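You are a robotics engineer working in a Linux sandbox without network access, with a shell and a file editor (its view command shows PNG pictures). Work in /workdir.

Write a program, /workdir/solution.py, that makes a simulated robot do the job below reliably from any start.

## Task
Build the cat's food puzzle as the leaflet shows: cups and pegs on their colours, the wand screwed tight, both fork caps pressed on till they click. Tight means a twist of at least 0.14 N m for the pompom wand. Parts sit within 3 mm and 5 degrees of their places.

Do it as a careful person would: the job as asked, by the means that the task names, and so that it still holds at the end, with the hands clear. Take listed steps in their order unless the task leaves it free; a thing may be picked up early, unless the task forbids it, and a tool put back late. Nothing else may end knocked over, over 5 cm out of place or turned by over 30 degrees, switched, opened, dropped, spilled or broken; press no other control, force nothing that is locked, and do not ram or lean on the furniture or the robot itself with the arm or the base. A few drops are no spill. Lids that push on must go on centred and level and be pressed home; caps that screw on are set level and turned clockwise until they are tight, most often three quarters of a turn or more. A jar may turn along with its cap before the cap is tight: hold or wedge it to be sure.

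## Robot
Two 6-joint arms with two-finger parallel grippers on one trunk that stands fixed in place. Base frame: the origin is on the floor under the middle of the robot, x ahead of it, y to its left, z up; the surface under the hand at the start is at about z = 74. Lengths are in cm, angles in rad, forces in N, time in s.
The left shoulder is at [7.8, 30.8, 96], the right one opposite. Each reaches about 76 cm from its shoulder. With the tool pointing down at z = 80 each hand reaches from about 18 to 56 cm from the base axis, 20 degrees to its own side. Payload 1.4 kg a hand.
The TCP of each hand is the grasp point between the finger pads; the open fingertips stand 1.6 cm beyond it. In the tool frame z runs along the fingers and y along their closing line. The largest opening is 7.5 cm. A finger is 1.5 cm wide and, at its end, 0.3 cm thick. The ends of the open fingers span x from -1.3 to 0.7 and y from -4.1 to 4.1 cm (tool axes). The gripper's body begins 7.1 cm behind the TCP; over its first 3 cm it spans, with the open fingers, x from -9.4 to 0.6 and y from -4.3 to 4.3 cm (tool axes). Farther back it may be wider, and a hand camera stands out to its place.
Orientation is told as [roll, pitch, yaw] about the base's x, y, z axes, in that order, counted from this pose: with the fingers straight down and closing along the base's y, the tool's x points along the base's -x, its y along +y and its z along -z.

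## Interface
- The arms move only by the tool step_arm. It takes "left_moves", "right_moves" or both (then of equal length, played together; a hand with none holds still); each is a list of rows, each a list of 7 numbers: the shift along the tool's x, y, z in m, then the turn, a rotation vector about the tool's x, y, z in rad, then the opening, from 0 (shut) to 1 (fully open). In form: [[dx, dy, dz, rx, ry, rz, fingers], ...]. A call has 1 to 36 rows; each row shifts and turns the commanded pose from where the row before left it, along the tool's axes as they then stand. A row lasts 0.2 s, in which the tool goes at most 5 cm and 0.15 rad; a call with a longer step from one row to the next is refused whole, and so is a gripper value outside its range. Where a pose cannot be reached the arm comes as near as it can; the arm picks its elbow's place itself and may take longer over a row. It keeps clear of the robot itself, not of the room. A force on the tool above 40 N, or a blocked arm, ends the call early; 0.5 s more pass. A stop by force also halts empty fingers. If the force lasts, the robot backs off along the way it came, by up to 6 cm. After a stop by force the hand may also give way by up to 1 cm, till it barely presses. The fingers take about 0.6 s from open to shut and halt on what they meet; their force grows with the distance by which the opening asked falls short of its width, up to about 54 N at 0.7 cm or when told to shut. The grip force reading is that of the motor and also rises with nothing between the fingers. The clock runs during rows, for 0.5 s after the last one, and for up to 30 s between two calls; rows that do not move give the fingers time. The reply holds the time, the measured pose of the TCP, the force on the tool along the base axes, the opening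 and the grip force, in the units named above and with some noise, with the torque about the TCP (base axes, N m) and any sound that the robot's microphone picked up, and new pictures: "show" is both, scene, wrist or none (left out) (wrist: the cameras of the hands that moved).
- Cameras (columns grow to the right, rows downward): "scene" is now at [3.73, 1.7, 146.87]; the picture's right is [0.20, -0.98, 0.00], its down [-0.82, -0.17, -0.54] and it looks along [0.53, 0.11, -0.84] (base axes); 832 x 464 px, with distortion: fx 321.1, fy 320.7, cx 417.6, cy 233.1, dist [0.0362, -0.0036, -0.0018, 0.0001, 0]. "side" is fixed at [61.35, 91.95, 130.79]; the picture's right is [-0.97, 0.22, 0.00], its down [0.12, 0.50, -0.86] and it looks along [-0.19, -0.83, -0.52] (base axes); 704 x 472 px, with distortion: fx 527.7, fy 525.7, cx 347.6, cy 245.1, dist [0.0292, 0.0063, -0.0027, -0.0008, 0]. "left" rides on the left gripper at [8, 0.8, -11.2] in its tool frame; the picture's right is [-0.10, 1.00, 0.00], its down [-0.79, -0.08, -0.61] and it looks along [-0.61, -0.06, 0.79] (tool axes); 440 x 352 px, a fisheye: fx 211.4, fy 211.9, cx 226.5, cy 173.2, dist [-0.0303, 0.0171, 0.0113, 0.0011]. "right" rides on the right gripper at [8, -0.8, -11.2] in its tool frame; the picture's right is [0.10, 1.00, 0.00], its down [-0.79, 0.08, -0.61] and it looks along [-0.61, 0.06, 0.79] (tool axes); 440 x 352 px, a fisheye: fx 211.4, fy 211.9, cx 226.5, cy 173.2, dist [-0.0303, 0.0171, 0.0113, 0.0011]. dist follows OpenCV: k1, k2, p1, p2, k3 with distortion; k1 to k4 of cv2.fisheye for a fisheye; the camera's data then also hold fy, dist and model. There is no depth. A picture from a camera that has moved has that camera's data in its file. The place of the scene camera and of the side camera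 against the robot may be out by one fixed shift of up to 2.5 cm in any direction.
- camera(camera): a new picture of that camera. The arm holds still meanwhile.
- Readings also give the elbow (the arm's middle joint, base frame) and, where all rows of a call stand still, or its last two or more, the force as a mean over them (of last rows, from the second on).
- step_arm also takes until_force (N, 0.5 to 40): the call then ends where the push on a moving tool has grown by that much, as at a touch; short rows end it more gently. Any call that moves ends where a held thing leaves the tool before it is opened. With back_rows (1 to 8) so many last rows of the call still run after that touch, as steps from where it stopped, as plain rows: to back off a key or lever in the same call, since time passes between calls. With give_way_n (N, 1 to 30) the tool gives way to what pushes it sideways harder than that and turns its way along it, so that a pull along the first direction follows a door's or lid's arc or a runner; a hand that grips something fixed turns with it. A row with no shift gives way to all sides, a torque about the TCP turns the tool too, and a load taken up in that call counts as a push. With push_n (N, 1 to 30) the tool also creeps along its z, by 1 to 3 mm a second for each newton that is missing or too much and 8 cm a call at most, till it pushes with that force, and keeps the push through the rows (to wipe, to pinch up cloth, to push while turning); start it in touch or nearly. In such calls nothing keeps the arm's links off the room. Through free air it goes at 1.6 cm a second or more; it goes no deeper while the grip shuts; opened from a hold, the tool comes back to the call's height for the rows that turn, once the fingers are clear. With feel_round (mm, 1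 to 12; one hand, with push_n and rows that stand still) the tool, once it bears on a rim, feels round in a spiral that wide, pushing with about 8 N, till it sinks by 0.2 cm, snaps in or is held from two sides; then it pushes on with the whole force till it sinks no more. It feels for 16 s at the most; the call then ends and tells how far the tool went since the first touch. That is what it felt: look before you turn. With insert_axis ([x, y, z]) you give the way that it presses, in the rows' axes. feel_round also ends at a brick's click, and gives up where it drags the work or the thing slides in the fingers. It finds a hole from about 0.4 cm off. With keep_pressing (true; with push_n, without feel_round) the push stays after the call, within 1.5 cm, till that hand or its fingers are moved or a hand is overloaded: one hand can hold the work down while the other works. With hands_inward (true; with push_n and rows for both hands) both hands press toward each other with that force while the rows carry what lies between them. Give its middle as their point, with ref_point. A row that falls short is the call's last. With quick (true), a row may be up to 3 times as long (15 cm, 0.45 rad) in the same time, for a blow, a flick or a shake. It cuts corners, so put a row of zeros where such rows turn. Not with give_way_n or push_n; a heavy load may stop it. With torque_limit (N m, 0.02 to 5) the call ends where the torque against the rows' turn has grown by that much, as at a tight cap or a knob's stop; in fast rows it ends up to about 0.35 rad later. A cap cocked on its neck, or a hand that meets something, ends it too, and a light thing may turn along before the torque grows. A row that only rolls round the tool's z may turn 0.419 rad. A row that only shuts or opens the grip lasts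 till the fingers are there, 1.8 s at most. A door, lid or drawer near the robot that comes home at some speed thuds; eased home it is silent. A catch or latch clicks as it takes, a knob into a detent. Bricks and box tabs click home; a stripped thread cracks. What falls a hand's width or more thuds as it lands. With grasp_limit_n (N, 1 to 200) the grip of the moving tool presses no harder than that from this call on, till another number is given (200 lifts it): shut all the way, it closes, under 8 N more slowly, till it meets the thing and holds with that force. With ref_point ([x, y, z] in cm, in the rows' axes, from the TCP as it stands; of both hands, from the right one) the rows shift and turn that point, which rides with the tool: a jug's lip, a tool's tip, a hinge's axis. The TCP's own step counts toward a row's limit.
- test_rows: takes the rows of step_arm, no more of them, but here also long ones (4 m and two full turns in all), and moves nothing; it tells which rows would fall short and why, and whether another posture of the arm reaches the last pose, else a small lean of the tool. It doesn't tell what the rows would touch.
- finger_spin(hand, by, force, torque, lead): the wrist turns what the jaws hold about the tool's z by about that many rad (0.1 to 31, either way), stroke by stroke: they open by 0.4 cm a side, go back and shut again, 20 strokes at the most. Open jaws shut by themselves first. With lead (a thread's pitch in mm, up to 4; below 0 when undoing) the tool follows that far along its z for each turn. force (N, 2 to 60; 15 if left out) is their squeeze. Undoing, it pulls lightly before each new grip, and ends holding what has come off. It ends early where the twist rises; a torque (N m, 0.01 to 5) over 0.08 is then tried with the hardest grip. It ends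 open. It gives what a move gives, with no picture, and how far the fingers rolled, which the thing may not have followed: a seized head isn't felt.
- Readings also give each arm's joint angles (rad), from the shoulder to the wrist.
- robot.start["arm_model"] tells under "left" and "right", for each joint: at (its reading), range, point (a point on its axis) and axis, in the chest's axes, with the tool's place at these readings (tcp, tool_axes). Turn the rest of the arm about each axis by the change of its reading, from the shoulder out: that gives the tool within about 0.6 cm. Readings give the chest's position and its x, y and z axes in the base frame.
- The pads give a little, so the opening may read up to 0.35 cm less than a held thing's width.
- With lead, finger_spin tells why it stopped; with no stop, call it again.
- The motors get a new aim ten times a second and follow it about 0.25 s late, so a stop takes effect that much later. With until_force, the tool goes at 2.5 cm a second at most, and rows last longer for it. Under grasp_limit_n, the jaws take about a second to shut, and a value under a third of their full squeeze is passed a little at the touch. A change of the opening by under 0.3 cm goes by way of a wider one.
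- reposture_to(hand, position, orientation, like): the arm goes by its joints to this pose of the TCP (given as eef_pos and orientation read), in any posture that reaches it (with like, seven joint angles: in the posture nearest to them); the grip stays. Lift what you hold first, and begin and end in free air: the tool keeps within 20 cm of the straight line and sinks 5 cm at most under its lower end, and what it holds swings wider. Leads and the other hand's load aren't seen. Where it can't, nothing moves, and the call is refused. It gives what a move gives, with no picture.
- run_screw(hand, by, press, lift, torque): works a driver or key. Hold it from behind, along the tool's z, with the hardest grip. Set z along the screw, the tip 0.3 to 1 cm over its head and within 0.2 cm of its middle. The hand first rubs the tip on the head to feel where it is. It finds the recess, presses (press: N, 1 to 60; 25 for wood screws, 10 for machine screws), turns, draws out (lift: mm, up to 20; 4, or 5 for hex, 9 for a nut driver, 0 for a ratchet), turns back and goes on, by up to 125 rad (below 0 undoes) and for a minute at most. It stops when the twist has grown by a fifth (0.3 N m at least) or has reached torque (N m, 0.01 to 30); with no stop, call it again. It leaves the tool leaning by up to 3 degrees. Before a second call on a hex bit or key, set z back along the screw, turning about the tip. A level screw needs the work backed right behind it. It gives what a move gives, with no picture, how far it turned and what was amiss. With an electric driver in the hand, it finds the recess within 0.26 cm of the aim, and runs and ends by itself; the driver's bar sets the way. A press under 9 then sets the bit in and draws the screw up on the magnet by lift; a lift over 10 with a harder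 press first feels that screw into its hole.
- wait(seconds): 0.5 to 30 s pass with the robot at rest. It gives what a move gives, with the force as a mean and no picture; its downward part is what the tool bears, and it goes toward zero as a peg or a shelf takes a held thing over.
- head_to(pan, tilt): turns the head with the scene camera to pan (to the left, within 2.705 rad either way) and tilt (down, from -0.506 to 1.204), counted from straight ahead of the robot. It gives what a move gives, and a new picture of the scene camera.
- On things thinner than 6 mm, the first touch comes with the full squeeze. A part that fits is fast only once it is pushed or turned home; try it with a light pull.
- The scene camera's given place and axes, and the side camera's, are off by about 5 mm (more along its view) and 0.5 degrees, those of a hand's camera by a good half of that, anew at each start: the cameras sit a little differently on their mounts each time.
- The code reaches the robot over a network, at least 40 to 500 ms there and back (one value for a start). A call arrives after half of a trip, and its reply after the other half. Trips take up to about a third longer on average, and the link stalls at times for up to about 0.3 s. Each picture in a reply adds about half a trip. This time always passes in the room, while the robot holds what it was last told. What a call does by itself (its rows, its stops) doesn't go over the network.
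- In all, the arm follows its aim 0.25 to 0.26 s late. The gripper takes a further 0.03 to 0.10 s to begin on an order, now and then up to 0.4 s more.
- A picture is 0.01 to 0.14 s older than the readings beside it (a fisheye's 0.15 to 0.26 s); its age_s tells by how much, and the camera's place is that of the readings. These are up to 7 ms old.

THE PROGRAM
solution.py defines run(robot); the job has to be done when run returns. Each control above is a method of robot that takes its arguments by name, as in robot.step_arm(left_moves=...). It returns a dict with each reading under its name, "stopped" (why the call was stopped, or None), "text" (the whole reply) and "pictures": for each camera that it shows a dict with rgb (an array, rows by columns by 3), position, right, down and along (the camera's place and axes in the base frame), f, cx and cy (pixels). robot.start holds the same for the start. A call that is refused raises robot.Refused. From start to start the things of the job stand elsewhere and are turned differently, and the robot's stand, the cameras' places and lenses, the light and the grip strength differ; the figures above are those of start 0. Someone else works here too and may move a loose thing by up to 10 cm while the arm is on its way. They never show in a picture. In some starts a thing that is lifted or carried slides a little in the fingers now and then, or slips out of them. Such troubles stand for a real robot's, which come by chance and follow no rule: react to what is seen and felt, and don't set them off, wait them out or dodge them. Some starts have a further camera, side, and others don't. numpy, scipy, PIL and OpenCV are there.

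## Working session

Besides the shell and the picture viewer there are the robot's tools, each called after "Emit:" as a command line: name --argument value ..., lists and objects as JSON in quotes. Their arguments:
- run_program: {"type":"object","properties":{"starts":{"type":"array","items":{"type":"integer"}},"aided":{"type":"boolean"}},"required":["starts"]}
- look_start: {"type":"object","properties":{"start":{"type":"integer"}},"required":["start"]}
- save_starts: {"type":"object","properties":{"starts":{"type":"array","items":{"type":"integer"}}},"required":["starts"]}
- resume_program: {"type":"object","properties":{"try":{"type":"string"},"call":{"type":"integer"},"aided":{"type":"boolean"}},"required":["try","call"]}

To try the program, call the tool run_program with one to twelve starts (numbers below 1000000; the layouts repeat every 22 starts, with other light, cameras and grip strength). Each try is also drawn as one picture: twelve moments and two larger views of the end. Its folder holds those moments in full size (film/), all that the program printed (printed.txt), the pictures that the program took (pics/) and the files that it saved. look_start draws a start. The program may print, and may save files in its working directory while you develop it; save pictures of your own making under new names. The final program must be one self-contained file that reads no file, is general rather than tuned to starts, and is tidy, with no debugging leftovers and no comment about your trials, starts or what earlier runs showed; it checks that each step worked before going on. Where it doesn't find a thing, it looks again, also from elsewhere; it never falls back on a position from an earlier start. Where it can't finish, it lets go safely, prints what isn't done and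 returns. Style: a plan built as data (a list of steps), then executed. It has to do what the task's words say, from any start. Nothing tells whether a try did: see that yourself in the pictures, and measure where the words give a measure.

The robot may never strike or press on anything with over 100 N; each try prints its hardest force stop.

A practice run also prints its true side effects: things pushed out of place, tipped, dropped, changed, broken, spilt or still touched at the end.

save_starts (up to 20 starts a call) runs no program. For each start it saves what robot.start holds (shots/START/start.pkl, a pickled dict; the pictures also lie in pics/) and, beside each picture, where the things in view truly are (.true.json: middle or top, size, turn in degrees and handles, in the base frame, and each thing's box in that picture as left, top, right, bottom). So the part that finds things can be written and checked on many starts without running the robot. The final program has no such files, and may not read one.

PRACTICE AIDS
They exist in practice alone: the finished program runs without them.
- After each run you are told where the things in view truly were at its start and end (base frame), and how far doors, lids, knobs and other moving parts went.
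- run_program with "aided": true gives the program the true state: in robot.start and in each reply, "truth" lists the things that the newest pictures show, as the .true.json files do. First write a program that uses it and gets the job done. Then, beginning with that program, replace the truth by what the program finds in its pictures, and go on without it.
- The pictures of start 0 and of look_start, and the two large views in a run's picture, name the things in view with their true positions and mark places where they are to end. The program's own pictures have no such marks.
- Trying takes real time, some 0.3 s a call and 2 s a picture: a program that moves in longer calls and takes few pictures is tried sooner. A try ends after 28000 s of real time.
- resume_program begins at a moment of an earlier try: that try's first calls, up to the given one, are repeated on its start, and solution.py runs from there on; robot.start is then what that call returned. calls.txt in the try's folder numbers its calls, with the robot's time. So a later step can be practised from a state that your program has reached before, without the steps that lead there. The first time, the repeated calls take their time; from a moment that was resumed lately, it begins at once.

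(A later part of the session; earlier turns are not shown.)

```bash
cd /workdir && cat src/i_skills.py
```

```text
# ----------------------------------------------------------------------------- taking and putting


def headroom(part, tool):
    """How far the hand must withdraw from a grasp for the fingertips to be well above the part."""
    return max(2.0, (apply(part.T, part.shape.corners) - tool[:3, 3]).dot(way_out(tool)).max() + 1.7) + 1.0


def on_stud(world, kind, T):
    """Whether this is the wand, standing on its stud. It may then be fast, and must not be lifted."""
    return kind == "wand" and upright(T) and norm(T[:3, 3] - apply(world.board.T, (*STUD, BOARD_TOP))) < 0.8


def spot(world, view, part):
    """Finds a part anew in a picture from just above it."""
    was, turns = part.T, part.kind not in ROUND or not upright(part.T)
    spread = level_freedom(0.7, 0.12 * turns, 0.15) if part.carrier is None else level_freedom(0.05, 0.005 * turns)
    score, T = best_pose([view], part, world.things(), [was], spread, 400, pivot=part.shape.middle)
    if score < (0.35 if part.carrier is None else 0.15):
        score, T = find_standing(view, part, world.things(), was[:3, 3]) if upright(was) else (0, None)
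        if score < 0.65:
            world.lose(part, was)
            raise Trouble(f"the {part.kind} is not where it was")
        part.put(T)
        raise Changed(f"the {part.kind} lies elsewhere")
    part.put(T, part.carrier)
    moved = between(was, T)
    if norm(moved[3:5]) > 1.0 or norm(moved[:3]) > 12 * DEG:
        raise Changed(f"the {part.kind} lies a little otherwise")


def reach_in(arm, T, back):
    """Brings the open fingers round something, starting so far back."""
    arm.move(nudged(arm.target(), between(arm.where(), shifted(T, back))), pace=2.0)
    arm.settle(shifted(T, back), 0.15)
    if arm.move(nudged(arm.target(), between(arm.where(), T)), pace=0.6, until_force=11):
        arm.move(shifted(arm.target(), back), pace=1.0)
        raise Trouble("the fingers met something on their way")
    arm.settle(T, 0.12)


def shut_on(arm, part, grasp, turn, askew=0.13):
    """Shuts the fingers on a part; returns whether they hold it as they should. They may stay wider than the part by askew."""
    arm.move(opening=0, still=1, grasp_limit_n=SQUEEZE.get(part.kind, FULL_SQUEEZE))
    if not max(0.3, grasp.width - grasp.slack) < arm.width < grasp.width + askew:
        arm.move(opening=grasp.width + grasp.play, still=2)
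        return False
    tool = arm.where()
    arm.held, arm.watched, arm.across = part, False, turn[:3, :3] @ grasp.across
    arm.grip = inv(tool) @ gripped(tool, part.T, arm.across)
    arm.show_load()
    return True


def pick(cell, part, leg):
    world, arm, grasp = cell.world, cell.arms[leg.side], leg.grasp
    G = leg.turn @ grasp.G
    cell.shunned.append((arm.side, grasp))
    back = headroom(part, part.T @ G) * way_out(part.T @ G)
    above = shifted(part.T @ G, back)
    above = arm.way_up(above, above[2, 3] + part.middle[2] + 8 - apply(above, LENS)[2])[-1]
    arm.travel(above, opening=grasp.width + grasp.play, look=True)
    views = [arm.look(part.carrier, search=True)]
    spot(world, views[0], part)
    reach_in(arm, part.T @ G, back)
    views.append(arm.look())
    loose = 1.0 if part.carrier is None else 0.25
    fit(views, part, world.things(), level_freedom(0.25, 0.002 if part.kind in ROUND and upright(part.T) else 0.03, 0.12) * loose)
    part.put(part.T, part.carrier)
    arm.settle(part.T @ G, 0.2)
    if not shut_on(arm, part, grasp, leg.turn):
        arm.move(shifted(arm.target(), back), pace=1.0)
        world.lose(part, part.T)
        raise Trouble(f"the fingers did not shut on the {part.kind}")
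    if not on_stud(world, part.kind, arm.load()) and arm.rise(3.2, pace=0.7):
        raise Trouble(f"the {part.kind} did not come free")
    cell.shunned.pop()


def hand_over(world, giver, seats):
    """Passes the held part to the other hand, which can bring it to one of the seats. Returns that seat."""
    part, taker = giver.held, giver.partner
    meeting = best_meeting(world, part, giver.side, [(0.0, Grasp(inv(giver.grip), giver.width, LET_GO))], seats)[2]
    if meeting is None:
        raise Trouble(f"the {part.kind} can't be handed over")
    G, grasp, giver.planned = meeting.turn @ meeting.grasp.G, meeting.grasp, giver.grip
    giver.travel(meeting.T @ inv(giver.grip))
    taker.travel(meeting.T @ G @ at(0, 0, -6), opening=grasp.width + grasp.play + 0.6, look=True)
    giver.watched = True
    giver.look_at_load(giver.both_views(None))
    giver.watched = False
    giver.check_grip(12 * DEG)
    reach_in(taker, part.T @ G @ at(0, 0, -3), -2 * (part.T @ G)[:3, 2])
    fit([taker.look()], part, world.things(), np.diag([0.01] * 3 + [0.15] * 3))
    reach_in(taker, part.T @ G, -3 * (part.T @ G)[:3, 2])
    if not shut_on(taker, part, grasp, meeting.turn, 0.7):
        taker.move(taker.target() @ at(0, 0, -6), pace=1.0)
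        raise Trouble(f"the other hand did not get hold of the {part.kind}")
    giver.held = None
    giver.move(opening=giver.width + 1.3, still=2)
    giver.move(giver.target() @ at(0, 0, -5), pace=1.0)
    giver.park()
    return meeting.seat


def hover(arm, seat, turn, lead=None):
    """Brings the held part to where it enters its seat, by sight: straight above it, or at the pose lead in the seat's frame.

    The grip is first measured higher up, clear of the seat's edges."""
    def entry():
        return seat.entry(turn) if lead is None else seat.T @ lead @ turn

    arm.check_grip()
    arm.travel(raised(entry(), 2.5) @ inv(arm.grip))
    if seat.depth or arm.held.kind in SLENDER:
        arm.ask_to_watch(*[entry()] + [seat.T @ turn] * (lead is not None))
    for first, within in ((True, 0.2), (False, 0.07))[:2 if seat.depth else 1]:
        arm.look_at_load(arm.both_views(seat.carrier, search=first), may_slide=first)
        arm.check_grip()
        if arm.settle(entry(), within) > 0.55:
            raise Trouble(f"the {arm.held.kind} can't be brought over its place")


def let_go(world, arm, seat, turn):
    """Opens the fingers, withdraws them and looks whether the part has stayed."""
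    part = arm.held
    arm.ease()
    arm.move(opening=arm.width + LET_GO + 0.1, still=2)
    T = seat.T @ turn
    if seat.carrier is None:
        T = shifted(T, (arm.load() - T)[:3, 3] * (1, 1, 0))
    arm.held = None
    part.put(T, seat.carrier)
    out = headroom(part, arm.where()) * way_out(arm.where())
    if out[2] < 0.98 * norm(out):
        arm.move(shifted(arm.target(), out / 2), pace=1.0)
    arm.rise(out[2], look=True)
    if not still_there(world, arm.both_views(seat.carrier), part):
        world.lose(part, T)
        raise Trouble(f"the {part.kind} did not stay in its place")


def press_home(arm, home, force):
    """Presses the held part straight down, wherever it stands and turned like home, until it sinks no more."""
    for _ in range(5):
        was = arm.load()
        T = pose(home[:3, :3], was[:3, 3] - 0.3 * UP)
        arm.bear((T, -force * UP, T[:3, 3]))
        if arm.force[2] > 0.7 * force and ((was - arm.load())[2, 3] < 0.15 or (arm.load() - home)[2, 3] < -0.1):
            break


def shed(world, arm):
    """Lays the held part on a free part of the table, however it sits in the fingers. It had best lie with its foot away from the robot."""
    part, here, options = arm.held, arm.where(), []
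    attitudes = [rz(-math.atan2(here[1, 1], here[0, 1]) + math.pi / 2) @ here[:3, :3]] + [tool_axes(0, tilt * DEG) for tilt in (0, 20, 40)]
    for (point, free), aside, R in itertools.product(free_spots(world, part), range(-90, 91, 30), attitudes):
        ahead = unit(np.r_[point - arm_base(arm.side)[:2], 0])
        T = pose(rz(math.atan2(ahead[1], ahead[0]) + aside * DEG) @ R, (*point, 90))
        T = raised(T, 0.2 - clearance(arm.balls(T), [], 99))
        load, spare = T @ arm.grip, min(arm.room(T), arm.room(raised(T, 3)))
        if spare > 0.7:
            options.append((0.06 * norm(point - (38, 0)) + 4 / free + apply(load, part.shape.middle)[2] + 1.5 * load[:3, 2] @ ahead + 2 / spare, T))
    roomy = (T for _, T in sorted(options, key=lambda entry: entry[0]) if clearance(arm.balls(T, spread=2), arm.obstacles(), floor=0) > 1.5)
    T = next(roomy, None)
    if T is None:
        raise Trouble(f"there is nowhere to put the {part.kind}")
    arm.travel(raised(T, 3), pace=2.0)
    arm.move(T, pace=0.6, until_force=8, grasp_limit_n=15)
    arm.show_load()
    arm.held = None
    world.lose(part, part.T)
    arm.move(opening=arm.width + 2, still=3)
    arm.rise(9)


def set_down(arm, seat, turn):
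    """Puts the held part on the table."""
    hover(arm, seat, turn)
    press_home(arm, seat.T @ turn, 2.0)


def has_sunk(arm, seat, proud):
    """Whether the readings tell that the held part is past the rim of its seat."""
    return (arm.load() - seat.T)[2, 3] < max(seat.depth - 0.45, proud + 0.15)


def sink_straight(arm, seat, turn, proud):
    """Lowers the held part gently, keeping it over the middle of its seat, until it is down or something bears it."""
    free = arm.lag()[2]
    for _ in range(9):
        miss = between(arm.load(), seat.T @ turn)
        if -miss[5] < proud + (0.0 if arm.held.kind == "drum" else 0.3) or arm.lag()[2] < free - 0.3:
            break
        step = 0.5 if has_sunk(arm, seat, proud) else 0.27
        arm.move(nudged(arm.target() @ arm.grip, np.r_[0.5 * miss[:5], -step]) @ inv(arm.grip), pace=step)


def rub_in(arm, seat, turn):
    """Rubs the held part lightly to and fro on the rim of its seat, strip by strip, until it sinks."""
    aside, amends = unit(arm.where()[:3, 1] * (1, 1, 0)), np.zeros(3)
    for ahead, wide in ((0, 0.55), (0, -0.7), (0.15, 0.75), (-0.15, -0.8), (0.28, 0.9), (-0.28, -0.9)):
        middle = shifted(seat.T @ turn, ahead * np.cross(aside, UP))
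        miss = (middle - arm.load())[:3, 3]
        amends += (0.7 * miss - 0.3 * aside * (miss @ aside)) * (1, 1, 0)
        middle = shifted(middle, amends - (miss[2] + 0.05) * UP)
        way = [nudged(middle, np.r_[DEG * math.sin(phase / 2) * UP, wide * math.sin(phase) * aside]) for phase in np.arange(1, 13) * math.pi / 3]
        arm.bear(*[(T, -2.5 * UP, T[:3, 3]) for T in way], pace=3.0)
        if has_sunk(arm, seat, 0.0):
            break


def feel_in(arm):
    """Lets the robot feel round for the held part's seat."""
    arm.move(still=3, push_n=8, feel_round=4, insert_axis=(-UP @ arm.target()[:3, :3]).tolist())
    arm.aim, arm.adrift = arm.told, True


def hook_in(arm, seat, turn, hook):
    """Dips a corner of the held part into its seat, draws it snug against the wall there and levels the part."""
    def stage(M, draw, down):
        return seat.T @ M @ turn, seat.T[:3, :3] @ (draw * hook.pull - down * UP), apply(seat.T @ M, hook.corner)

    def at_corner(lean, deeper):
        return hook.at(apply(inv(seat.T) @ arm.load() @ inv(turn), hook.corner) + deeper * (hook.pull - UP), lean)

    hover(arm, seat, turn, hook.poses(seat.depth)[0])
    landed = hook.at(hook.corner - hook.short + (seat.depth - 0.05) * UP)
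    arm.bear(stage(landed, 0, 0), stage(raised(landed, -0.1), 0, 2.5))
    arm.bear(stage(hook.poses(seat.depth)[1], 1.8, 2.5))
    for _ in range(3):
        was = arm.load()
        arm.bear(stage(at_corner(1, 0.1), 2.0, 2.5))
        if norm((was - arm.load())[:3, 3]) < 0.12:
            break
    arm.bear(stage(at_corner(0, 0.1), 1.5, 3.0))


def fit_hooks(arm, seat, turn, hooks):
    """Those of the hooks that arm and hand have room for, the roomiest first."""
    things, options = arm.obstacles(), []
    for hook in hooks:
        tools = [seat.T @ M @ turn @ inv(arm.grip) for M in hook.poses(seat.depth)]
        spare = min(arm.room(T) for T in tools + [raised(tools[0], 3)])
        gap = clearance(np.vstack([arm.balls(T, loaded=False) for T in tools]), things, 1.0)
        if spare > 0.1 and gap > 0.05:
            options.append((min(spare, 2) / 2 + gap, hook))
    return [hook for _, hook in sorted(options, key=lambda entry: -entry[0])]


def sits_home(arm, seat, turn, proud):
    """Whether the held part has reached the bottom of its seat. Where the readings leave doubt, new pictures decide."""
    def within(lowest, highest):
        miss = between(seat.T @ turn, arm.load())
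        return lowest < miss[5] - proud < highest and norm(miss[3:5]) < 0.7 and norm(miss[:2]) < 7 * DEG

    if arm.held.kind in FEET and within(-0.5, 0.1):
        return True
    arm.look_at_load(arm.both_views(seat.carrier), may_slide=not within(-0.5, 0.25))
    return within(-0.5, 0.25)


def press_in(arm, seat, turn, proud=0.0):
    """Puts the held part into its seat and presses it home, or to proud above that."""
    kind = arm.held.kind
    for attempt in range(5):
        hover(arm, seat, turn)
        sink_straight(arm, seat, turn, proud)
        if not has_sunk(arm, seat, proud):
            if attempt == 2:
                feel_in(arm)
            elif kind != "wand":
                rub_in(arm, seat, turn)
        if kind == "wand" or has_sunk(arm, seat, proud + 0.3):
            if kind != "drum" or (arm.load() - seat.T)[2, 3] > 0.1:
                press_home(arm, seat.T @ turn, 6.0 if kind in FEET else 2.5)
            if sits_home(arm, seat, turn, proud):
                return
        arm.ease()
        arm.rise(max(1.0, (seat.entry(turn) - arm.load())[2, 3] + 0.5), pace=0.6)
    raise Trouble(f"the {kind} does not go into its place")


# ----------------------------------------------------------------------------- the wand

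TIGHT = 0.24
POMPOM = 11.5
NUT_RESTS = 0.3
WAND_WAY = (at(0, 0, 1.1), at(0, 0, 0, -25 * DEG), at(0, 0, 0, 25 * DEG))


def strokes(arm, foot, tools):
    """The longest clockwise swing round the wand that the arm has room for, given poses of the tool on the pompom."""
    things = [t for t in arm.obstacles() if t.kind != "wand"]
    swings = []
    for tool in tools:
        ends = []
        for sense in (1, -1):
            way = [turned(tool, sense * a * DEG * UP, foot) for a in range(0, 71, 5)]
            ends.append(list(itertools.takewhile(lambda T: arm.room(T) > 0.7 and clearance(arm.balls(T, False, 1.7), things) > 0.7, way)))
        swings.append(ends[0][:0:-1] + [tool] + ends[1][1:] if ends[0] or len(tools) == 1 else [])
    return max(swings, key=len)


def screw_on(arm, seat, turn):
    """Sets the wand's nut on the stud and turns it stroke by stroke until the twist is high enough."""
    if not on_stud(arm.world, arm.held.kind, arm.load()):
        press_in(arm, seat, turn, NUT_RESTS)
    wand, foot, tool = arm.held, seat.T[:3, 3], arm.where()
    arm.ease()
    arm.partner.park()
    tool = shifted(tool, (foot - apply(arm.load(), (0, 0, POMPOM))) * (1, 1, 0))
    stroke = strokes(arm, foot, [tool])
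    stroke = stroke[next(i for i, T in enumerate(stroke) if T is tool):]
    yaw = math.atan2(*(foot - arm_base(arm.side))[1::-1])
    full = strokes(arm, foot, [pose(tool_axes(yaw, t * DEG), foot + (POMPOM + 0.25) * UP) for t in (20, 30, 10, 38, 45, 52)])
    if len(full) < 5:
        full = strokes(arm, foot, [tool])
    arm.held, idle = None, []
    wand.put(seat.T @ turn, seat.carrier)
    for _ in range(70):
        stopped = arm.move(*stroke, still=2, torque_limit=1.3 * TIGHT)
        usual = np.median(idle) if idle else 0.0
        if not stopped and arm.torque[2] - usual < 0.12:
            idle.append(arm.torque[2])
        elif tighten(arm, foot, usual):
            arm.held, arm.grip = wand, inv(arm.where()) @ seat.T @ turn
            return
        if stopped or norm(arm.lag()) > 0.4:
            arm.ease()
        arm.move(opening=4.4, still=1)
        nearest = min(range(len(full)), key=lambda i: norm(between(arm.target(), full[i])[:3]))
        stroke = full
        if arm.move(*full[nearest::-1]):
            raise Trouble("the hand was stopped at the wand")
        arm.settle(full[0], 0.15)
        arm.move(opening=0, still=1, grasp_limit_n=SQUEEZE["wand"])
        if arm.width < 2.0:
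            arm.move(opening=4.4, still=1)
            arm.rise(4)
            arm.world.lose(wand, wand.T)
            raise Trouble("the wand did not stay on its stud")
    arm.move(opening=4.4, still=1)
    raise Trouble("the wand does not get tight")


def tighten(arm, foot, idle):
    """Turns on by small steps while there is room, at last with the hardest grip. Returns whether the twist stayed high."""
    twists, things = [], [t for t in arm.obstacles() if t.kind != "wand"]
    for k in range(16):
        onward = turned(arm.target(), -2 * DEG * UP, foot)
        roomy = arm.room(onward) > 0.3 and clearance(arm.balls(onward), things) > 0.4
        arm.move(*([onward] if roomy else []), still=3, grasp_limit_n=SQUEEZE["wand"] if k < 8 else FULL_SQUEEZE)
        twists.append(arm.torque[2] - idle)
        if k >= 1 and arm.width > 2.0 and (min(twists[-2:]) > TIGHT or twists[-1] > 1.5 * TIGHT):
            return True
        if k >= 4 and max(twists[-3:]) < 0.08 or k >= 2 and not roomy:
            break
    return False


# ----------------------------------------------------------------------------- the caps

CAP_SINKS = 0.8


def cap_hooks(outward):
    """A cap dips on the side away from the drum."""
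    return [Hook.of("cap", (outward, end)) for end in (-1, 1)]


def clip_on(arm, seat, turn):
    """Hooks the cap over the fork, brings both upright and presses until it clicks."""
    for attempt in range(4):
        hooks = fit_hooks(arm, seat, turn, cap_hooks(np.sign(seat.via[0][0, 3])))
        if not hooks:
            break
        arm.heard = ""
        hook_in(arm, seat, turn, hooks[attempt % len(hooks)])
        amends = np.zeros(6)
        for force in (4, 8, 12, 14, 15, 15, 17, 19):
            home = seat.T @ turn
            T = nudged(raised(home, (arm.load() - home)[2, 3] - 0.1), amends)
            arm.bear((T, -force * UP, T[:3, 3]), pace=0.7, look=force > 12)
            if force > 12:
                arm.look(seat.carrier)
            if "snap" in arm.heard or "click" in arm.heard:
                return
            miss = between(arm.load(), home)
            if force > 12 and miss[5] < -0.45:
                break
            amends += 0.7 * np.clip(miss, -np.repeat((4 * DEG, 0.5), 3), np.repeat((4 * DEG, 0.5), 3)) * (1, 1, 1, 1, 1, 0)
        arm.ease()
        arm.rise(2.5, pace=0.6)
    raise Trouble("the cap does not click on")


# ----------------------------------------------------------------------------- the board

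FLEX = 0.9


def drag_board(cell, side, pinch, way):
    """Pinches the board's wall at a cup well and draws the board along a way, bearing some of its weight. The board trails the hand by FLEX."""
    world, arm = cell.world, cell.arms[side]
    arm.travel(raised(world.board.T @ pinch, 3.5), opening=3.6, look=True)
    arm.look(world.board, search=True)
    reach_in(arm, world.board.T @ pinch, 3.5 * UP)
    arm.move(opening=0, still=1, grasp_limit_n=FULL_SQUEEZE)
    tools, done, pull, lift = [T @ pinch for T in way], 0, 7.0, 5.0
    end = tools[-1][:3, 3] + FLEX * unit((tools[-1] - tools[0])[:3, 3])
    for _ in range(24):
        here = arm.where()[:3, 3]
        done = min(range(len(tools)), key=lambda i: norm(tools[i][:3, 3] - here))
        left = (end - here) * (1, 1, 0)
        if norm(left) < 0.5 or pull > 30 or not 1.3 < arm.width < 2.4:
            break
        step = left * min(1.0, 1.5 / norm(left))
        T = pose(tools[min(done + 1, len(tools) - 1)][:3, :3], np.r_[(here + step)[:2], tools[0][2, 3]])
        if arm.move(arm.aim_to_push(T, pull * unit(left) + lift * UP, T[:3, 3]), pace=0.7):
            break
        lift += 0.7 * np.clip(arm.force[2] + 5.0 - 12 * max(0.0, arm.where()[2, 3] - tools[0][2, 3]), -4, 4)
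        pull += 2.0 * np.clip(0.8 - (arm.where()[:3, 3] - here) @ step / (step @ step), -0.5, 1)
    arm.ease()
    arm.move(opening=3.6, still=2)
    world.loosen(world.board, 0.7, 0.08, shifted(way[done], (arm.where() - tools[done])[:3, 3] * (1, 1, 0)))
    arm.rise(5)
    cell.close_view(world.board.middle, world.board)
```

```bash
cd /workdir && cat src/g_arm.py
```

```text
# ----------------------------------------------------------------------------- arms

JOINT_PLAY = np.array([0.12, 0.05, 0.05, 0.06, 0.08, 0.08]) * DEG
STIFFNESS = np.array([200, 300, 200, 20, 15, 15]) * 100.0
SQUEEZE = {"cup": 28, "lid": 30, "drum": 35, "wand": 42}
FULL_SQUEEZE = 200


class Trouble(Exception):
    """A move did not go as it should."""


class Changed(Trouble):
    """Things are not as they were when the move was planned, but it is known how they are."""


def line_of(A, B, shift, turn):
    """Poses from A, which is left out, to B, in steps no longer than these."""
    twist = between(A, B)
    n = max(1, math.ceil(norm(twist[3:]) / shift), math.ceil(norm(twist[:3]) / turn))
    return [nudged(A, twist * (i + 1) / n) for i in range(n)]


def gripped(tool, T, across):
    """The pose that a part takes as the fingers shut on it: its direction across comes into their line, its middle between them."""
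    tcp, closing, d = tool[:3, 3], tool[:3, 1], T[:3, :3] @ across
    pivot = tcp - d * ((tcp - T[:3, 3]) @ d)
    return shifted(turned(T, aligning(d, closing), pivot), closing * ((tcp - pivot) @ closing))


class Arm:
    """One arm with its gripper and camera. Its methods take and give true poses; aim and told are in the robot's own terms.

    held is the part in the fingers, grip its pose in the tool's frame, planned the grip that its way was chosen for and across its direction
    from pad to pad; watched tells that the other hand's camera is on it. The arm is adrift while its aim is known only roughly."""

    def __init__(self, robot, world, side):
        self.robot, self.world, self.side = robot, world, side
        self.heard, self.bias, self.trail, self.adrift, self.partner = "", np.zeros(6), np.zeros(6), False, None
        self.note(robot.start)
        self.aim, self.opening = self.told, self.width
        self.held, self.grip, self.planned, self.across, self.watched = None, None, None, None, False
        self.camera = pose(rot(rotvec((inv(self.told) @ View(self.picture).given)[:3, :3])), LENS + (0, 0.8 * SIDE[side], 0))
        self.parking = pose(tool_axes(45 * DEG * SIDE[side]), (22, 50 * SIDE[side], 99))

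    def note(self, reply):
        self.reply, self.picture = reply, (reply.get("pictures") or {}).get(self.side)
        self.told = pose(Rotation.from_euler("xyz", reply[self.side + "_orientation"]).as_matrix() @ DOWN, reply[self.side + "_eef_pos"])
        self.q = np.delete(reply[self.side + "_joint angles"], 2)
        self.width = reply[self.side + "_grip_width"]
        self.force = np.array(reply.get(self.side + "_mean force", reply[self.side + "_force"]))
        self.torque = np.array(reply[self.side + "_wrist_torque"])
        self.heard += str(reply.get("heard") or "")

    def mount(self, x=None):
        return nudged(self.camera, self.world.errors(self.side, x)[10:])

    def tool(self, x=None):
        """Where the tool is, by the readings."""
        return forward(self.side, sagged(self.q, self.world.errors(self.side, x)))[0] @ inv(forward(self.side, self.q)[0]) @ self.told

    def where(self):
        """Where the tool is, by the readings and the last picture."""
        return nudged(self.tool(), self.bias)

    def load(self):
        return self.where() @ self.grip

    def target(self):
        """Where the tool is told to be."""
        return forward(self.side, sagged(joints(self.side, self.aim)[0], self.world.errors(self.side)))[0]

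    def lag(self):
        return (self.target() - self.tool())[:3, 3]

    def order(self, T):
        q = true = joints(self.side, T)[0]
        for _ in range(3):
            q = q + true - sagged(q, self.world.errors(self.side))
        return forward(self.side, np.clip(q, *JOINT_RANGE.T))[0]

    def room(self, T):
        return room(self.side, T, self.world.errors(self.side)[:6])

    def rows(self, aims):
        steps, fingers = [inv(a) @ b for a, b in zip(aims, aims[1:])], float(np.clip(self.opening / OPEN, 0, 1))
        return [[*(step[:3, 3] / 100).tolist(), *rotvec(step[:3, :3]).tolist(), fingers] for step in steps]

    def allowed(self, way):
        """Whether the robot itself finds a way clear."""
        aims = [self.aim] + [self.order(T) for T in way[::-1][::1 + len(way) // 36][::-1]]
        return "fall short" not in self.robot.test_rows(**{self.side + "_moves": self.rows(aims)})["text"]

    def move(self, *poses, opening=None, still=0, pace=3.5, look=False, **options):
        """Goes through the poses in straight lines, pace cm a row, then stands still. Returns whether it was stopped."""
        self.opening = self.opening if opening is None else opening
        start, aims = self.target(), [self.aim]
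        for end in poses:
            for T in line_of(start, end, pace, pace / 30):
                aims += line_of(aims[-1], self.order(T), 4.8, 0.14)
            start = end
        aims += [aims[-1]] * (still + 2 * look)
        rows, stopped = self.rows(aims), False
        for i in range(0, len(rows), 36):
            last = i + 36 >= len(rows)
            self.note(self.robot.step_arm(**{self.side + "_moves": rows[i:i + 36]}, show="wrist" if look and last else "none", **options))
            self.aim = aims[-1] if last else aims[i + 36]
            stopped = bool(self.reply["stopped"]) or "out of reach" in self.reply["text"]
            if stopped:
                self.aim, self.adrift = self.told, True
                break
        if self.held is not None and "left the tool" in self.reply["text"]:
            self.note(self.robot.step_arm(**{self.side + "_moves": self.rows([self.aim] * 6)}))
        if self.held is not None and self.opening == 0 and self.width < 0.25:
            part, self.held = self.held, None
            self.world.lose(part, self.tool() @ self.grip, fell=True)
            raise Trouble(f"the {part.kind} slipped out of the fingers")
        return stopped

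    def settle(self, T, within=0.07):
        """Brings the tool, or the part that it holds, to a pose by the readings: soft joints stop a little short of their aim.

        Returns how far off it ends."""
        frame = np.eye(4) if self.held is None else self.grip
        for _ in range(5):
            miss = between(self.where() @ frame, T)
            if norm(miss[3:5]) < within and abs(miss[5]) < 0.15 and norm(miss[:3]) < 1.0 * DEG:
                break
            aim = nudged(self.target() @ frame, miss * (1.0 if norm(miss[3:]) > 0.5 else 0.85))
            blocked = norm((aim - T)[:3, 3]) > (1.2 + self.adrift if norm(self.force) > 4.5 else 3.0)
            if blocked or self.move(aim @ inv(frame), pace=0.8):
                break
        self.trail = between(self.where(), self.target())
        return norm((self.where() @ frame - T)[:3, 3])

    def aim_to_push(self, T, force, point):
        """The aim that makes the tool push with a force at a point while it is held at the pose T: the joints give like springs."""
        q = joints(self.side, T)[0]
        torques = slopes(lambda q: forward(self.side, q)[0], q).T @ np.r_[np.cross(point - T[:3, 3], force), force]
        return nudged(forward(self.side, q + torques / STIFFNESS)[0], self.trail)

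    def bear(self, *stages, **options):
        """Leads the held part through stages, each a pose of it, the force that it is to push with there and the point that pushes."""
        aims = [self.aim_to_push(T @ inv(self.grip), force, point) for T, force, point in stages]
        if self.move(*aims, **{"pace": 0.45, **options}):
            raise Trouble(f"the hand with the {self.held.kind} was stopped")

    def ease(self):
        """Takes the strain off the arm, without moving the tool."""
        self.move(nudged(self.tool(), 0.15 * between(self.tool(), self.target())), pace=1.0)

    def resync(self):
        """In free air, sets the robot's aim anew."""
        self.aim = self.told
        if clearance(self.balls(self.target()), self.obstacles()) < 0.7:
            return
        try:
            self.note(self.robot.reposture_to(hand=self.side, position=self.aim[:3, 3].tolist(), like=list(self.reply[self.side + "_joint angles"]),
                                              orientation=Rotation.from_matrix(self.aim[:3, :3] @ DOWN).as_euler("xyz").tolist()))
            self.adrift = False
        except self.robot.Refused:
            pass

    def body(self):
        return whole_arm(self.side, self.where(), self.width)

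    def show_load(self):
        if self.held is not None:
            self.held.put(self.load())

    def look(self, base=None, search=False):
        """The hand camera's picture at this place, with its pose fitted to the board and the holder, and the tool's pose by it.

        A base that is named must show where it is thought to be, or near by."""
        if self.picture is None:
            self.move(look=True)
        world, view, self.picture = self.world, View(self.picture), None
        J = slopes(lambda q: forward(self.side, q)[0] @ self.camera, self.q) * JOINT_PLAY
        bent = 1 + max(0.0, norm(self.force) - 3)
        wobble = J @ J.T + np.diag([5e-4 * bent] * 3 + [0.03 * bent] * 3) ** 2
        ahead = apply(self.tool(), (-3, 0, 4))
        anchors = sorted(world.bases, key=lambda t: (t is not base, t.shape.distance(apply(inv(t.T), ahead))))
        self.bias, view.hands, findings = np.zeros(6), gripper(self.tool(), self.width) + self.partner.body(), []
        self.show_load()
        self.partner.show_load()
        for play, slack in ((1, 0.02), (6, 0.15), (6, 0.8), (6, 2.5))[:2 if base is None else 4]:
            findings.append(world.weigh(view, lambda x: self.tool(x) @ self.mount(x), wobble * play**2, anchors, search or play > 1, slack))
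            if findings[-1].share > 0.6 or findings[0].shown < 25:
                break
        best = max(enumerate(findings), key=lambda entry: entry[1].share - 0.06 * entry[0])[1]
        if not world.adopt(view, best) and base is not None and best.shown >= 25:
            raise Trouble(f"the {base.kind} is not where it was")
        view.good, view.tool = best.good, view.T @ inv(self.mount())
        self.bias, view.hands = between(self.tool(), view.tool), gripper(view.tool, self.width) + self.partner.body()
        self.show_load()
        return view

    def both_views(self, base, search=False):
        """The hand's own picture, and the other hand's if that one watches and can tell where it is."""
        try:
            side_view = self.partner.look(base, search) if self.watched else None
        except Trouble:
            self.watched = False
        if not self.watched:
            return [self.look(base, search)]
        base = base or self.world.board
        local = inv(base.T) @ side_view.T
        own = self.look(search=search)
        side_view.T, side_view.hands = base.T @ local, gripper(side_view.tool, self.partner.width) + self.body()
        return [own, side_view]

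    def look_at_fingers(self):
        """Learns from the open fingers how the camera sits on the hand."""
        view, tool = View(self.picture), self.tool()
        view.hands = gripper(tool, self.width, vague=False)
        world, wobble = self.world, np.diag([2e-4] * 3 + [0.01] * 3) ** 2
        world.adopt(view, world.weigh(view, lambda x: tool @ self.mount(x), wobble, view.hands[:2], True))

    def look_at_load(self, views, may_slide=True):
        """Measures how the held part sits in the fingers. It may have slid between the pads."""
        part, tool, things, found = self.held, views[0].tool, self.world.things(), []
        R, tcp, rolls = tool[:3, :3], tool[:3, 3], part.kind == "wand"
        expected = tool @ self.grip if rolls else gripped(tool, tool @ self.grip, self.across)
        for slid, shift, turn in ((False, 0.08 * len(views), 0.03), (True, 0.5, 0.2))[:1 + may_slide]:
            part.T, firm = expected, turn / 2 if rolls else 0.006
            spread = block_diag(R * (firm, turn, firm), R * (shift, 0.04, shift))
            twist = spread @ seek([outline(view, part, things) for view in views], tcp, spread, 1500 if slid else 200)[0]
            part.T = shifted(turned(part.T, twist[:3], tcp), twist[3:])
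            spread = pivoted(spread, part.T[:3, 3] - tcp)
            if part.kind == "drum":
                spread = np.c_[spread, np.r_[0.1 * part.T[:3, 0], 0, 0, 0]]
            fit(views, part, things, spread, (3, 2.5, 2))
            good, shown = support(views, part, things)
            if not slid or good > 10:
                found.append((good - 0.3 * shown - slid * (4 + 0.12 * shown / len(views) ** 2), part.T))
        part.T = max(found, key=lambda entry: entry[0])[1]
        self.grip = inv(tool) @ part.T

    def check_grip(self, turn=6 * DEG):
        slide = between(self.planned, self.grip)
        if norm(slide[3:]) > 0.7 or norm(slide[:3]) > turn:
            raise Changed(f"the {self.held.kind} slid in the fingers")

    def balls(self, T, loaded=True, spread=0.0):
        balls = [placed(hand_balls(self.side, round(max(self.opening, self.width + spread), 1)), T), arm_balls(self.side, T)]
        if loaded and self.held is not None:
            corners = self.held.shape.corners[::1 + len(self.held.shape.corners) // 50]
            balls.append(np.c_[apply(T @ self.grip, corners), np.full(len(corners), 0.3)])
        return np.vstack(balls)

    def obstacles(self):
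        return self.world.obstacles(without=[self.held])

    def way_up(self, T, level):
        """Poses from T up to a level: straight up while the arm can, then from the shoulder."""
        way = [T]
        while T[2, 3] < level - 0.1 and len(way) < 30:
            above = raised(T, min(2.0, level - T[2, 3]))
            T = above if self.room(above) > min(0.2, self.room(T)) else forward(self.side, joints(self.side, T)[0] - (0, 0.035, 0, 0, 0, 0))[0]
            way.append(T)
        return way

    def rise(self, h, **options):
        """Goes up by h; the other arm makes room if it is in the way. Returns whether it was stopped."""
        level, options = self.target()[2, 3] + h, {"pace": 1.0, **options}
        stopped = self.move(*self.way_up(self.target(), level)[1:], **options)
        if stopped and "other arm" in self.reply["text"]:
            self.partner.park()
            stopped = self.move(*self.way_up(self.target(), level)[1:], **options)
        return stopped

    def gap_to(self, body, way):
        return min(clearance(self.balls(T), body, 4.0, 0) for T in way)

    def ways_to(self, T, body):
        """Ways up, across and down to a pose that are clear of all things and of the other arm's body, low and roomy ones first."""
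        start, things, cramped = self.target(), self.obstacles(), []
        allowance = max(0.0, 1.0 - self.gap_to(body, [start, T]))
        for swing, level in itertools.product((0, 0.35) if body else (0,), min(start[2, 3], T[2, 3]) + np.arange(0, 31, 3)):
            up, down = self.way_up(start, level), self.way_up(T, level)
            a, b = joints(self.side, up[-1])[0], joints(self.side, down[-1])[0]
            a_out, b_out = (np.r_[min(q[0], max(a[0], b[0]) - swing), q[1:]] if swing else q for q in (a, b))
            across = [forward(self.side, q)[0] for p, r in ((a, a_out), (a_out, b_out), (b_out, b))
                      for q in np.linspace(p, r, 1 + int(abs(r - p).max() / 0.035))[1:]] or [down[-1]]
            way = up[1:] + across[1::2][:-1] + down[::-1]
            gap = min(clearance(self.balls(P), things) for P in across)
            if body and gap > 0.5:
                gap = min(gap, self.gap_to(body, way) + allowance + 1.3)
            if gap > 2.2:
                yield way
            elif gap > 0.5:
                cramped.append((gap, way))
        yield from (way for _, way in sorted(cramped, key=lambda entry: -entry[0]))

    def travel(self, T, **options):
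        """Goes to a pose. If the other arm is in the way, it makes room, unless it holds something."""
        if self.adrift or norm(self.lag()) > 1.2:
            self.resync()
        stays = self.partner.held is not None or T is self.parking
        for way in itertools.islice(self.ways_to(T, self.partner.body() if stays else []), 4):
            if not stays and self.gap_to(self.partner.body(), way + [raised(T, -5)]) < 2:
                self.partner.park()
            if self.gap_to(self.partner.body() + [TRUNK], way) > 2.5 or self.allowed(way):
                self.bias, things = np.zeros(6), self.obstacles()
                near = list(itertools.takewhile(lambda P: clearance(self.balls(P, False), things) < 0.8, [self.target()] + way[:-1]))
                if near and self.move(*way[:len(near)], pace=1.5) or self.move(*way[len(near):], **options):
                    raise Trouble("the arm was stopped on its way")
                return self.show_load()
        raise Trouble("there is no clear way for the arm")

    def park(self, first=True):
        """Takes an empty hand out of the way. If the other is in its way, that one goes first."""
        self.partner.watched = False
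        if self.held is None and norm((self.tool() - self.parking)[:3, 3]) > 6:
            try:
                self.travel(self.parking)
            except Trouble:
                if not first:
                    raise
                self.partner.park(False)
                self.travel(self.parking)

    def viewpoints(self, points, along, body=(), later=()):
        """Poses from which the camera sees the points past all things and the other arm's body, best along a direction, with their costs.

        They also leave room for that body where it will be later."""
        middle, here = np.mean(points, 0), self.target()
        poses = at(*middle) @ watching_poses()
        if self.opening == WATCHING and in_sight(apply(inv(here), [middle]))[0]:
            poses = np.r_[[here], poses]
        poses = poses[self.room(poses) > 1.2]
        hand, things = hand_balls(self.side, WATCHING), self.obstacles() + [*body, *later]
        poses = poses[least_gaps(np.r_[hand[::40], hand[-12::2]], poses, things, TABLE + 3) > 1.5]
        eyes, screens = (poses @ (*LENS, 1))[:, :3], [*self.world.things(without=[self.partner.held]), *body, TRUNK]
        hidden = np.mean([cast(p, unit(eyes - p), screens, 0.2)[0] < np.linalg.norm(eyes - p, axis=1) for p in points], 0)
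        stays = np.linalg.norm(poses - here, axis=(1, 2)) < 1e-6
        costs = np.linalg.norm(eyes - middle, axis=1) + 30 * (1 - abs(unit(eyes - middle) @ along)) + 25 * hidden - 5 * stays
        costs += 4 * np.exp(-self.room(poses) / 3)
        for i in np.argsort(costs):
            if hidden[i] < 0.7 and clearance(np.r_[placed(hand, poses[i]), arm_balls(self.side, poses[i])], things) > 1.5:
                yield costs[i], poses[i]

    def ask_to_watch(self, *poses):
        """Has the other hand watch the held part at some poses from the side: the hand's own camera can't tell near from far."""
        witness, corners = self.partner, self.held.shape.corners
        points = apply(poses[0], corners[np.random.default_rng(0).permutation(len(corners))[:10]])
        tools = [raised(T @ inv(self.grip), lift) for T in poses for lift in (-1, 5)]
        body, self.watched = whole_arm(self.side, poses[0] @ inv(self.grip), self.width), False
        later = [t for T in tools for t in whole_arm(self.side, T, self.width + LET_GO)]
        for _, place in itertools.islice(witness.viewpoints(points, unit(tools[0][:3, 1] * (1, 1, 0)), body, later), 5):
            with contextlib.suppress(Trouble):
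                if norm(between(witness.target(), place)) > 0.01:
                    witness.travel(place, opening=WATCHING, look=True)
                self.watched = self.gap_to(witness.body(), tools) > 2 or self.allowed([P for T in tools for P in line_of(self.target(), T, 4, 0.12)[-1:]])
                if self.watched:
                    return
        witness.park()
```

```bash
cd /workdir && cat src/h_cell.py; sed -n 290,306p src/f_plan.py
```

```text
# ----------------------------------------------------------------------------- looking round

KIT = ([("wand", "fork")] + [("fork", "fork")] * 2 + [("fence", "teal")] * 3 + [("tall peg", "orange")] * 3 + [("drum", "purple")]
       + [("cup", colour) for colour in CUP_WELLS] + [("lid", "white")] * 3 + [("cap", "black")] * 2 + [("short peg", "green")] * 2)
HEAD_POSES = [(0.15, 0.95), (0.5, 0.85), (-0.25, 0.85)]
SURE = 0.5


def still_there(world, views, part):
    """Whether pictures show a part in its place. One of wood hardly shows against the board."""
    if support(views, part, world.things())[1] < 15:
        return True
    score, T = best_pose(views, part, world.things(), [part.T], np.diag([0.03] * 3 + [0.12] * 3), 300)
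    return score > (0.15 if part.colour == "fork" else 0.3)


class Cell:
    """The robot with its two arms and what it knows of the table."""

    def __init__(self, robot):
        self.robot, self.world = robot, World()
        self.arms = {side: Arm(robot, self.world, side) for side in SIDE}
        self.arms["left"].partner, self.arms["right"].partner = self.arms["right"], self.arms["left"]
        self.shunned = []
        for kind, colour in KIT:
            part = Thing(kind, SHAPES[kind], colour)
            if kind in HOLDER_PLACES:
                part.carrier, part.local = self.world.holder, HOLDER_PLACES[kind][sum(p.kind == kind for p in self.world.parts)]
            self.world.parts.append(part)

    def loaded_arm(self):
        return next((arm for arm in self.arms.values() if arm.held is not None), None)

    def park(self):
        for arm in sorted(self.arms.values(), key=lambda arm: abs(arm.tool()[1, 3])):
            arm.park()

    def anchor(self, view, base):
        """Fits a head picture's pose to the board and the holder. Returns whether this one shows where it is thought to be."""
        world, wobble = self.world, np.diag([1e-3] * 3 + [0.05] * 3) ** 2
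        return world.adopt(view, world.weigh(view, lambda x: nudged(view.given, world.errors("head", x)), wobble,
                                             sorted(world.bases, key=lambda t: t is not base), True))

    def head_view(self, pan, tilt):
        """A head picture with its pose. A base that doesn't show in its place is looked for anew."""
        world, view = self.world, View(self.robot.head_to(pan=pan, tilt=tilt)["pictures"]["scene"])
        view.hands = [t for arm in self.arms.values() for t in arm.body()]
        for base in (world.board, world.holder):
            if base.T is None or not self.anchor(view, base):
                score, T = find_base(view, base, world.parts)
                if score > 0.3:
                    world.loosen(base, 1.5, 0.05, T)
                    self.anchor(view, base)
        return view

    def survey(self):
        """Finds everything on the table, and learns the errors of arms and cameras."""
        world = self.world
        for arm in self.arms.values():
            arm.move(*arm.way_up(arm.target(), 98)[1:], opening=OPEN, still=1)
        self.park()
        for pan, tilt in HEAD_POSES:
            view = self.head_view(pan, tilt)
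            if len(world.bases) == 2:
                break
        else:
            raise Trouble("the board or the holder is not to be seen")
        world.leaflet.T = find_leaflet(view, world.leaflet, world.things())[1]
        for arm in self.arms.values():
            self.calibrate(arm)
        view = self.head_view(*HEAD_POSES[0])
        world.leaflet.T = find_leaflet(view, world.leaflet, world.things())[1]
        self.find_missing(view, KINDS)

    def calibrate(self, arm):
        """Looks at the board from several postures, high above everything."""
        s, base, middle = SIDE[arm.side], arm_base(arm.side), self.world.board.middle
        ahead = math.atan2(*(middle - base)[1::-1])
        own = np.array([36, 38 * s, 0])
        for tilt, yaw, back in ((20, ahead - 0.7 * s, 14), (0, ahead, 14), (40, ahead, 9), (20, ahead + 0.7 * s, 14),
                                (15, math.atan2(*(middle - own)[1::-1]), norm((middle - own)[:2]))):
            T = pose(tool_axes(yaw, tilt * DEG), (middle[0] - back * math.cos(yaw), middle[1] - back * math.sin(yaw), 94))
            for _ in range(30):
                if arm.room(T) < 2:
                    T = shifted(T, unit(((30, 30 * s, 0) - T[:3, 3]) * (1, 1, 0)))
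            arm.travel(T, look=True)
            arm.look_at_fingers()
            arm.look(self.world.board, search=True)
        arm.park()

    def close_view(self, point, base=None, along=UP):
        """A picture of a place from near by, best along a direction, taken by a free hand; nothing if none can see it."""
        options = [(*option, arm) for arm in self.arms.values() if arm.held is None
                   for option in itertools.islice(arm.viewpoints([np.asarray(point, float)], along, arm.partner.body() if arm.partner.held else ()), 1)]
        if options:
            _, T, arm = min(options, key=lambda entry: entry[0])
            arm.partner.park()
            arm.travel(T, opening=WATCHING, look=True)
            return arm.look(base, search=True)

    def find_missing(self, view, wanted):
        """Looks for the parts whose place isn't known: in a head picture, then from near by, and for the wanted kinds all over the table."""
        world, unsure = self.world, []
        for part in [p for p in world.parts if p.T is None]:
            score, T = (0.0, None) if part in world.last_seen else find_standing(view, part, world.things())
            part.put(T if score > 0.2 else None)
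            if score < SURE:
                unsure.append(part)
        for part in unsure:
            if part.T is not None:
                world.lose(part, part.T)
            if part.kind in wanted or part in world.last_seen and world.last_seen[part].vague:
                self.search(part, view, part.kind in wanted)

    def search(self, part, view, everywhere):
        """Examines what looks like a lost part: in a head picture, round its last place, and then all over the table."""
        world, tried, best = self.world, [], (0.38, None)
        last = world.last_seen[part].middle if part in world.last_seen else None
        spots = [np.array([x, y]) for x in (28, 46, 64) for y in (-44, -24, -4, 16, 36, 56) if everywhere]
        spots.sort(key=lambda p: norm(p - ((50, 0) if last is None else last[:2])))
        views = (self.close_view((*spot[:2], TABLE + 2)) for spot in ([] if last is None else [last]) + spots)
        for view in itertools.chain([view], filter(None, views)):
            for strength, point in sightings(view, part, world.things(), last)[:2]:
                if strength > 0.07 and best[0] < SURE and all(norm(point - p) > 3.5 for p in tried):
                    tried.append(point)
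                    best = max(best, self.examine(part, point), key=lambda entry: entry[0])
            if best[0] >= SURE or len(tried) > 7:
                break
        part.put(best[1])
        if part in world.last_seen:
            ghost = world.last_seen[part]
            ghost.vague = False
            if ghost.fitted and part.T is not None:
                home = world.board.T @ ghost.fitted.local
                if norm(part.middle - apply(home, part.shape.middle)) < 0.4 and (part.kind == "drum" or upright(part.T)):
                    part.put(home, world.board)
                    part.fitted = ghost.fitted

    def examine(self, part, point):
        """Looks at a place from above and from the side for a part in any pose. Returns the best score and pose."""
        views, points, along = [], [], UP
        for within in (6.0, 4.0):
            view = self.close_view(point, along=along)
            seen = [] if view is None else sightings(view, part, self.world.things(), point, within + part.shape.radius / 2)
            if not seen or seen[0][0] < 0.04:
                break
            point, along = seen[0][1], unit(np.cross(UP, point - view.eye))
            views.append(view)
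            points.append(point)
        score, T = find_fallen(views, points, part, self.world.things()) if views else (0.0, None)
        if score > 0.38 and part.kind in MOUTHS:
            aside = T[:3, 0 if abs(T[2, 2]) > 0.7 else 2]
            more = (self.close_view(apply(T, part.shape.middle), along=unit(s * aside + 0.6 * UP)) for s in (1, -1))
            T = find_mouth(itertools.chain(views, filter(None, more)), part, T, self.world.things())
        return score, T

    def review(self, wanted=()):
        """Parks the arms and looks whether the loose parts are still in their places."""
        world = self.world
        self.park()
        view = self.head_view(*HEAD_POSES[0])
        for part in world.parts:
            if part.T is not None and part.carrier is None and all(part is not arm.held for arm in self.arms.values()):
                if len(outline(view, part, world.things()).points) > 12:
                    if best_pose([view], part, world.things(), [part.T], level_freedom(0.5, 0.03), 200)[0] < 0.2:
                        world.lose(part, part.T)
        self.find_missing(view, wanted)

    def inspect(self):
        """Looks at the board from all round. A part that doesn't show in its place is examined, and looked for if it has left it."""
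        world, board = self.world, self.world.board
        corners = [(-9, -6), (-8, 5), (9, 6), (10, -5)]
        views = [self.close_view(apply(board.T, (u, v, BOARD_TOP + 3)), board, unit(board.T[:3, :3] @ (u, 2 * v, 16))) for u, v in corners]
        for part in [p for p in world.parts if p.fitted and p.kind in FEET]:
            near = sorted(filter(None, views), key=lambda view: -len(outline(view, part, world.things()).points))[:2]
            if not still_there(world, near, part):
                closer = [self.close_view(part.middle, board, along) for along in (UP, board.T[:3, 0], board.T[:3, 1])]
                if not still_there(world, list(filter(None, closer)), part):
                    world.lose(part, part.T)


    spots = np.array([(x, y, TABLE + 1) for x in range(27, 62, 3) for y in range(-42, 52, 3)], float)
    rooms = np.min([t.shape.distance(apply(inv(t.T), spots)) for t in world.things(without=[part])], 0) - min(part.shape.radius, 5.5)
    taken = []
    for i in np.argsort(abs(spots[:, 1]) - 5 * np.minimum(rooms, 4)):
        if rooms[i] > 1.5 and all(norm(spots[i, :2] - p) > 8 for p, _ in taken) and len(taken) < 16:
            taken.append((spots[i, :2], rooms[i]))
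    return taken


def resting_places(world, part):
    """Where a part can be put down on its way: free holes and slots, and free parts of the table."""
    seats = [Seat(T, world.holder, HOLDER_TOP - T[2, 3], 1.0) for T in HOLDER_PLACES.get(part.kind.replace("short", "tall"), ())]
    if "peg" in part.kind:
        seats += [Seat(at(*p, SUNK), world.board, 1.2, 1.0) for holes in PEG_HOLES.values() for p in holes]
    if part.kind in ("fork", "fence"):
        seats += [Seat(at(*p, SUNK), world.board, 1.2, 1.0) for p in (FORK_SLOTS if part.kind == "fork" else FENCE_SLOTS)]
    topples, yaws = part.kind in SLENDER, (0,) if part.kind in ROUND else range(0, 180, 30)
```

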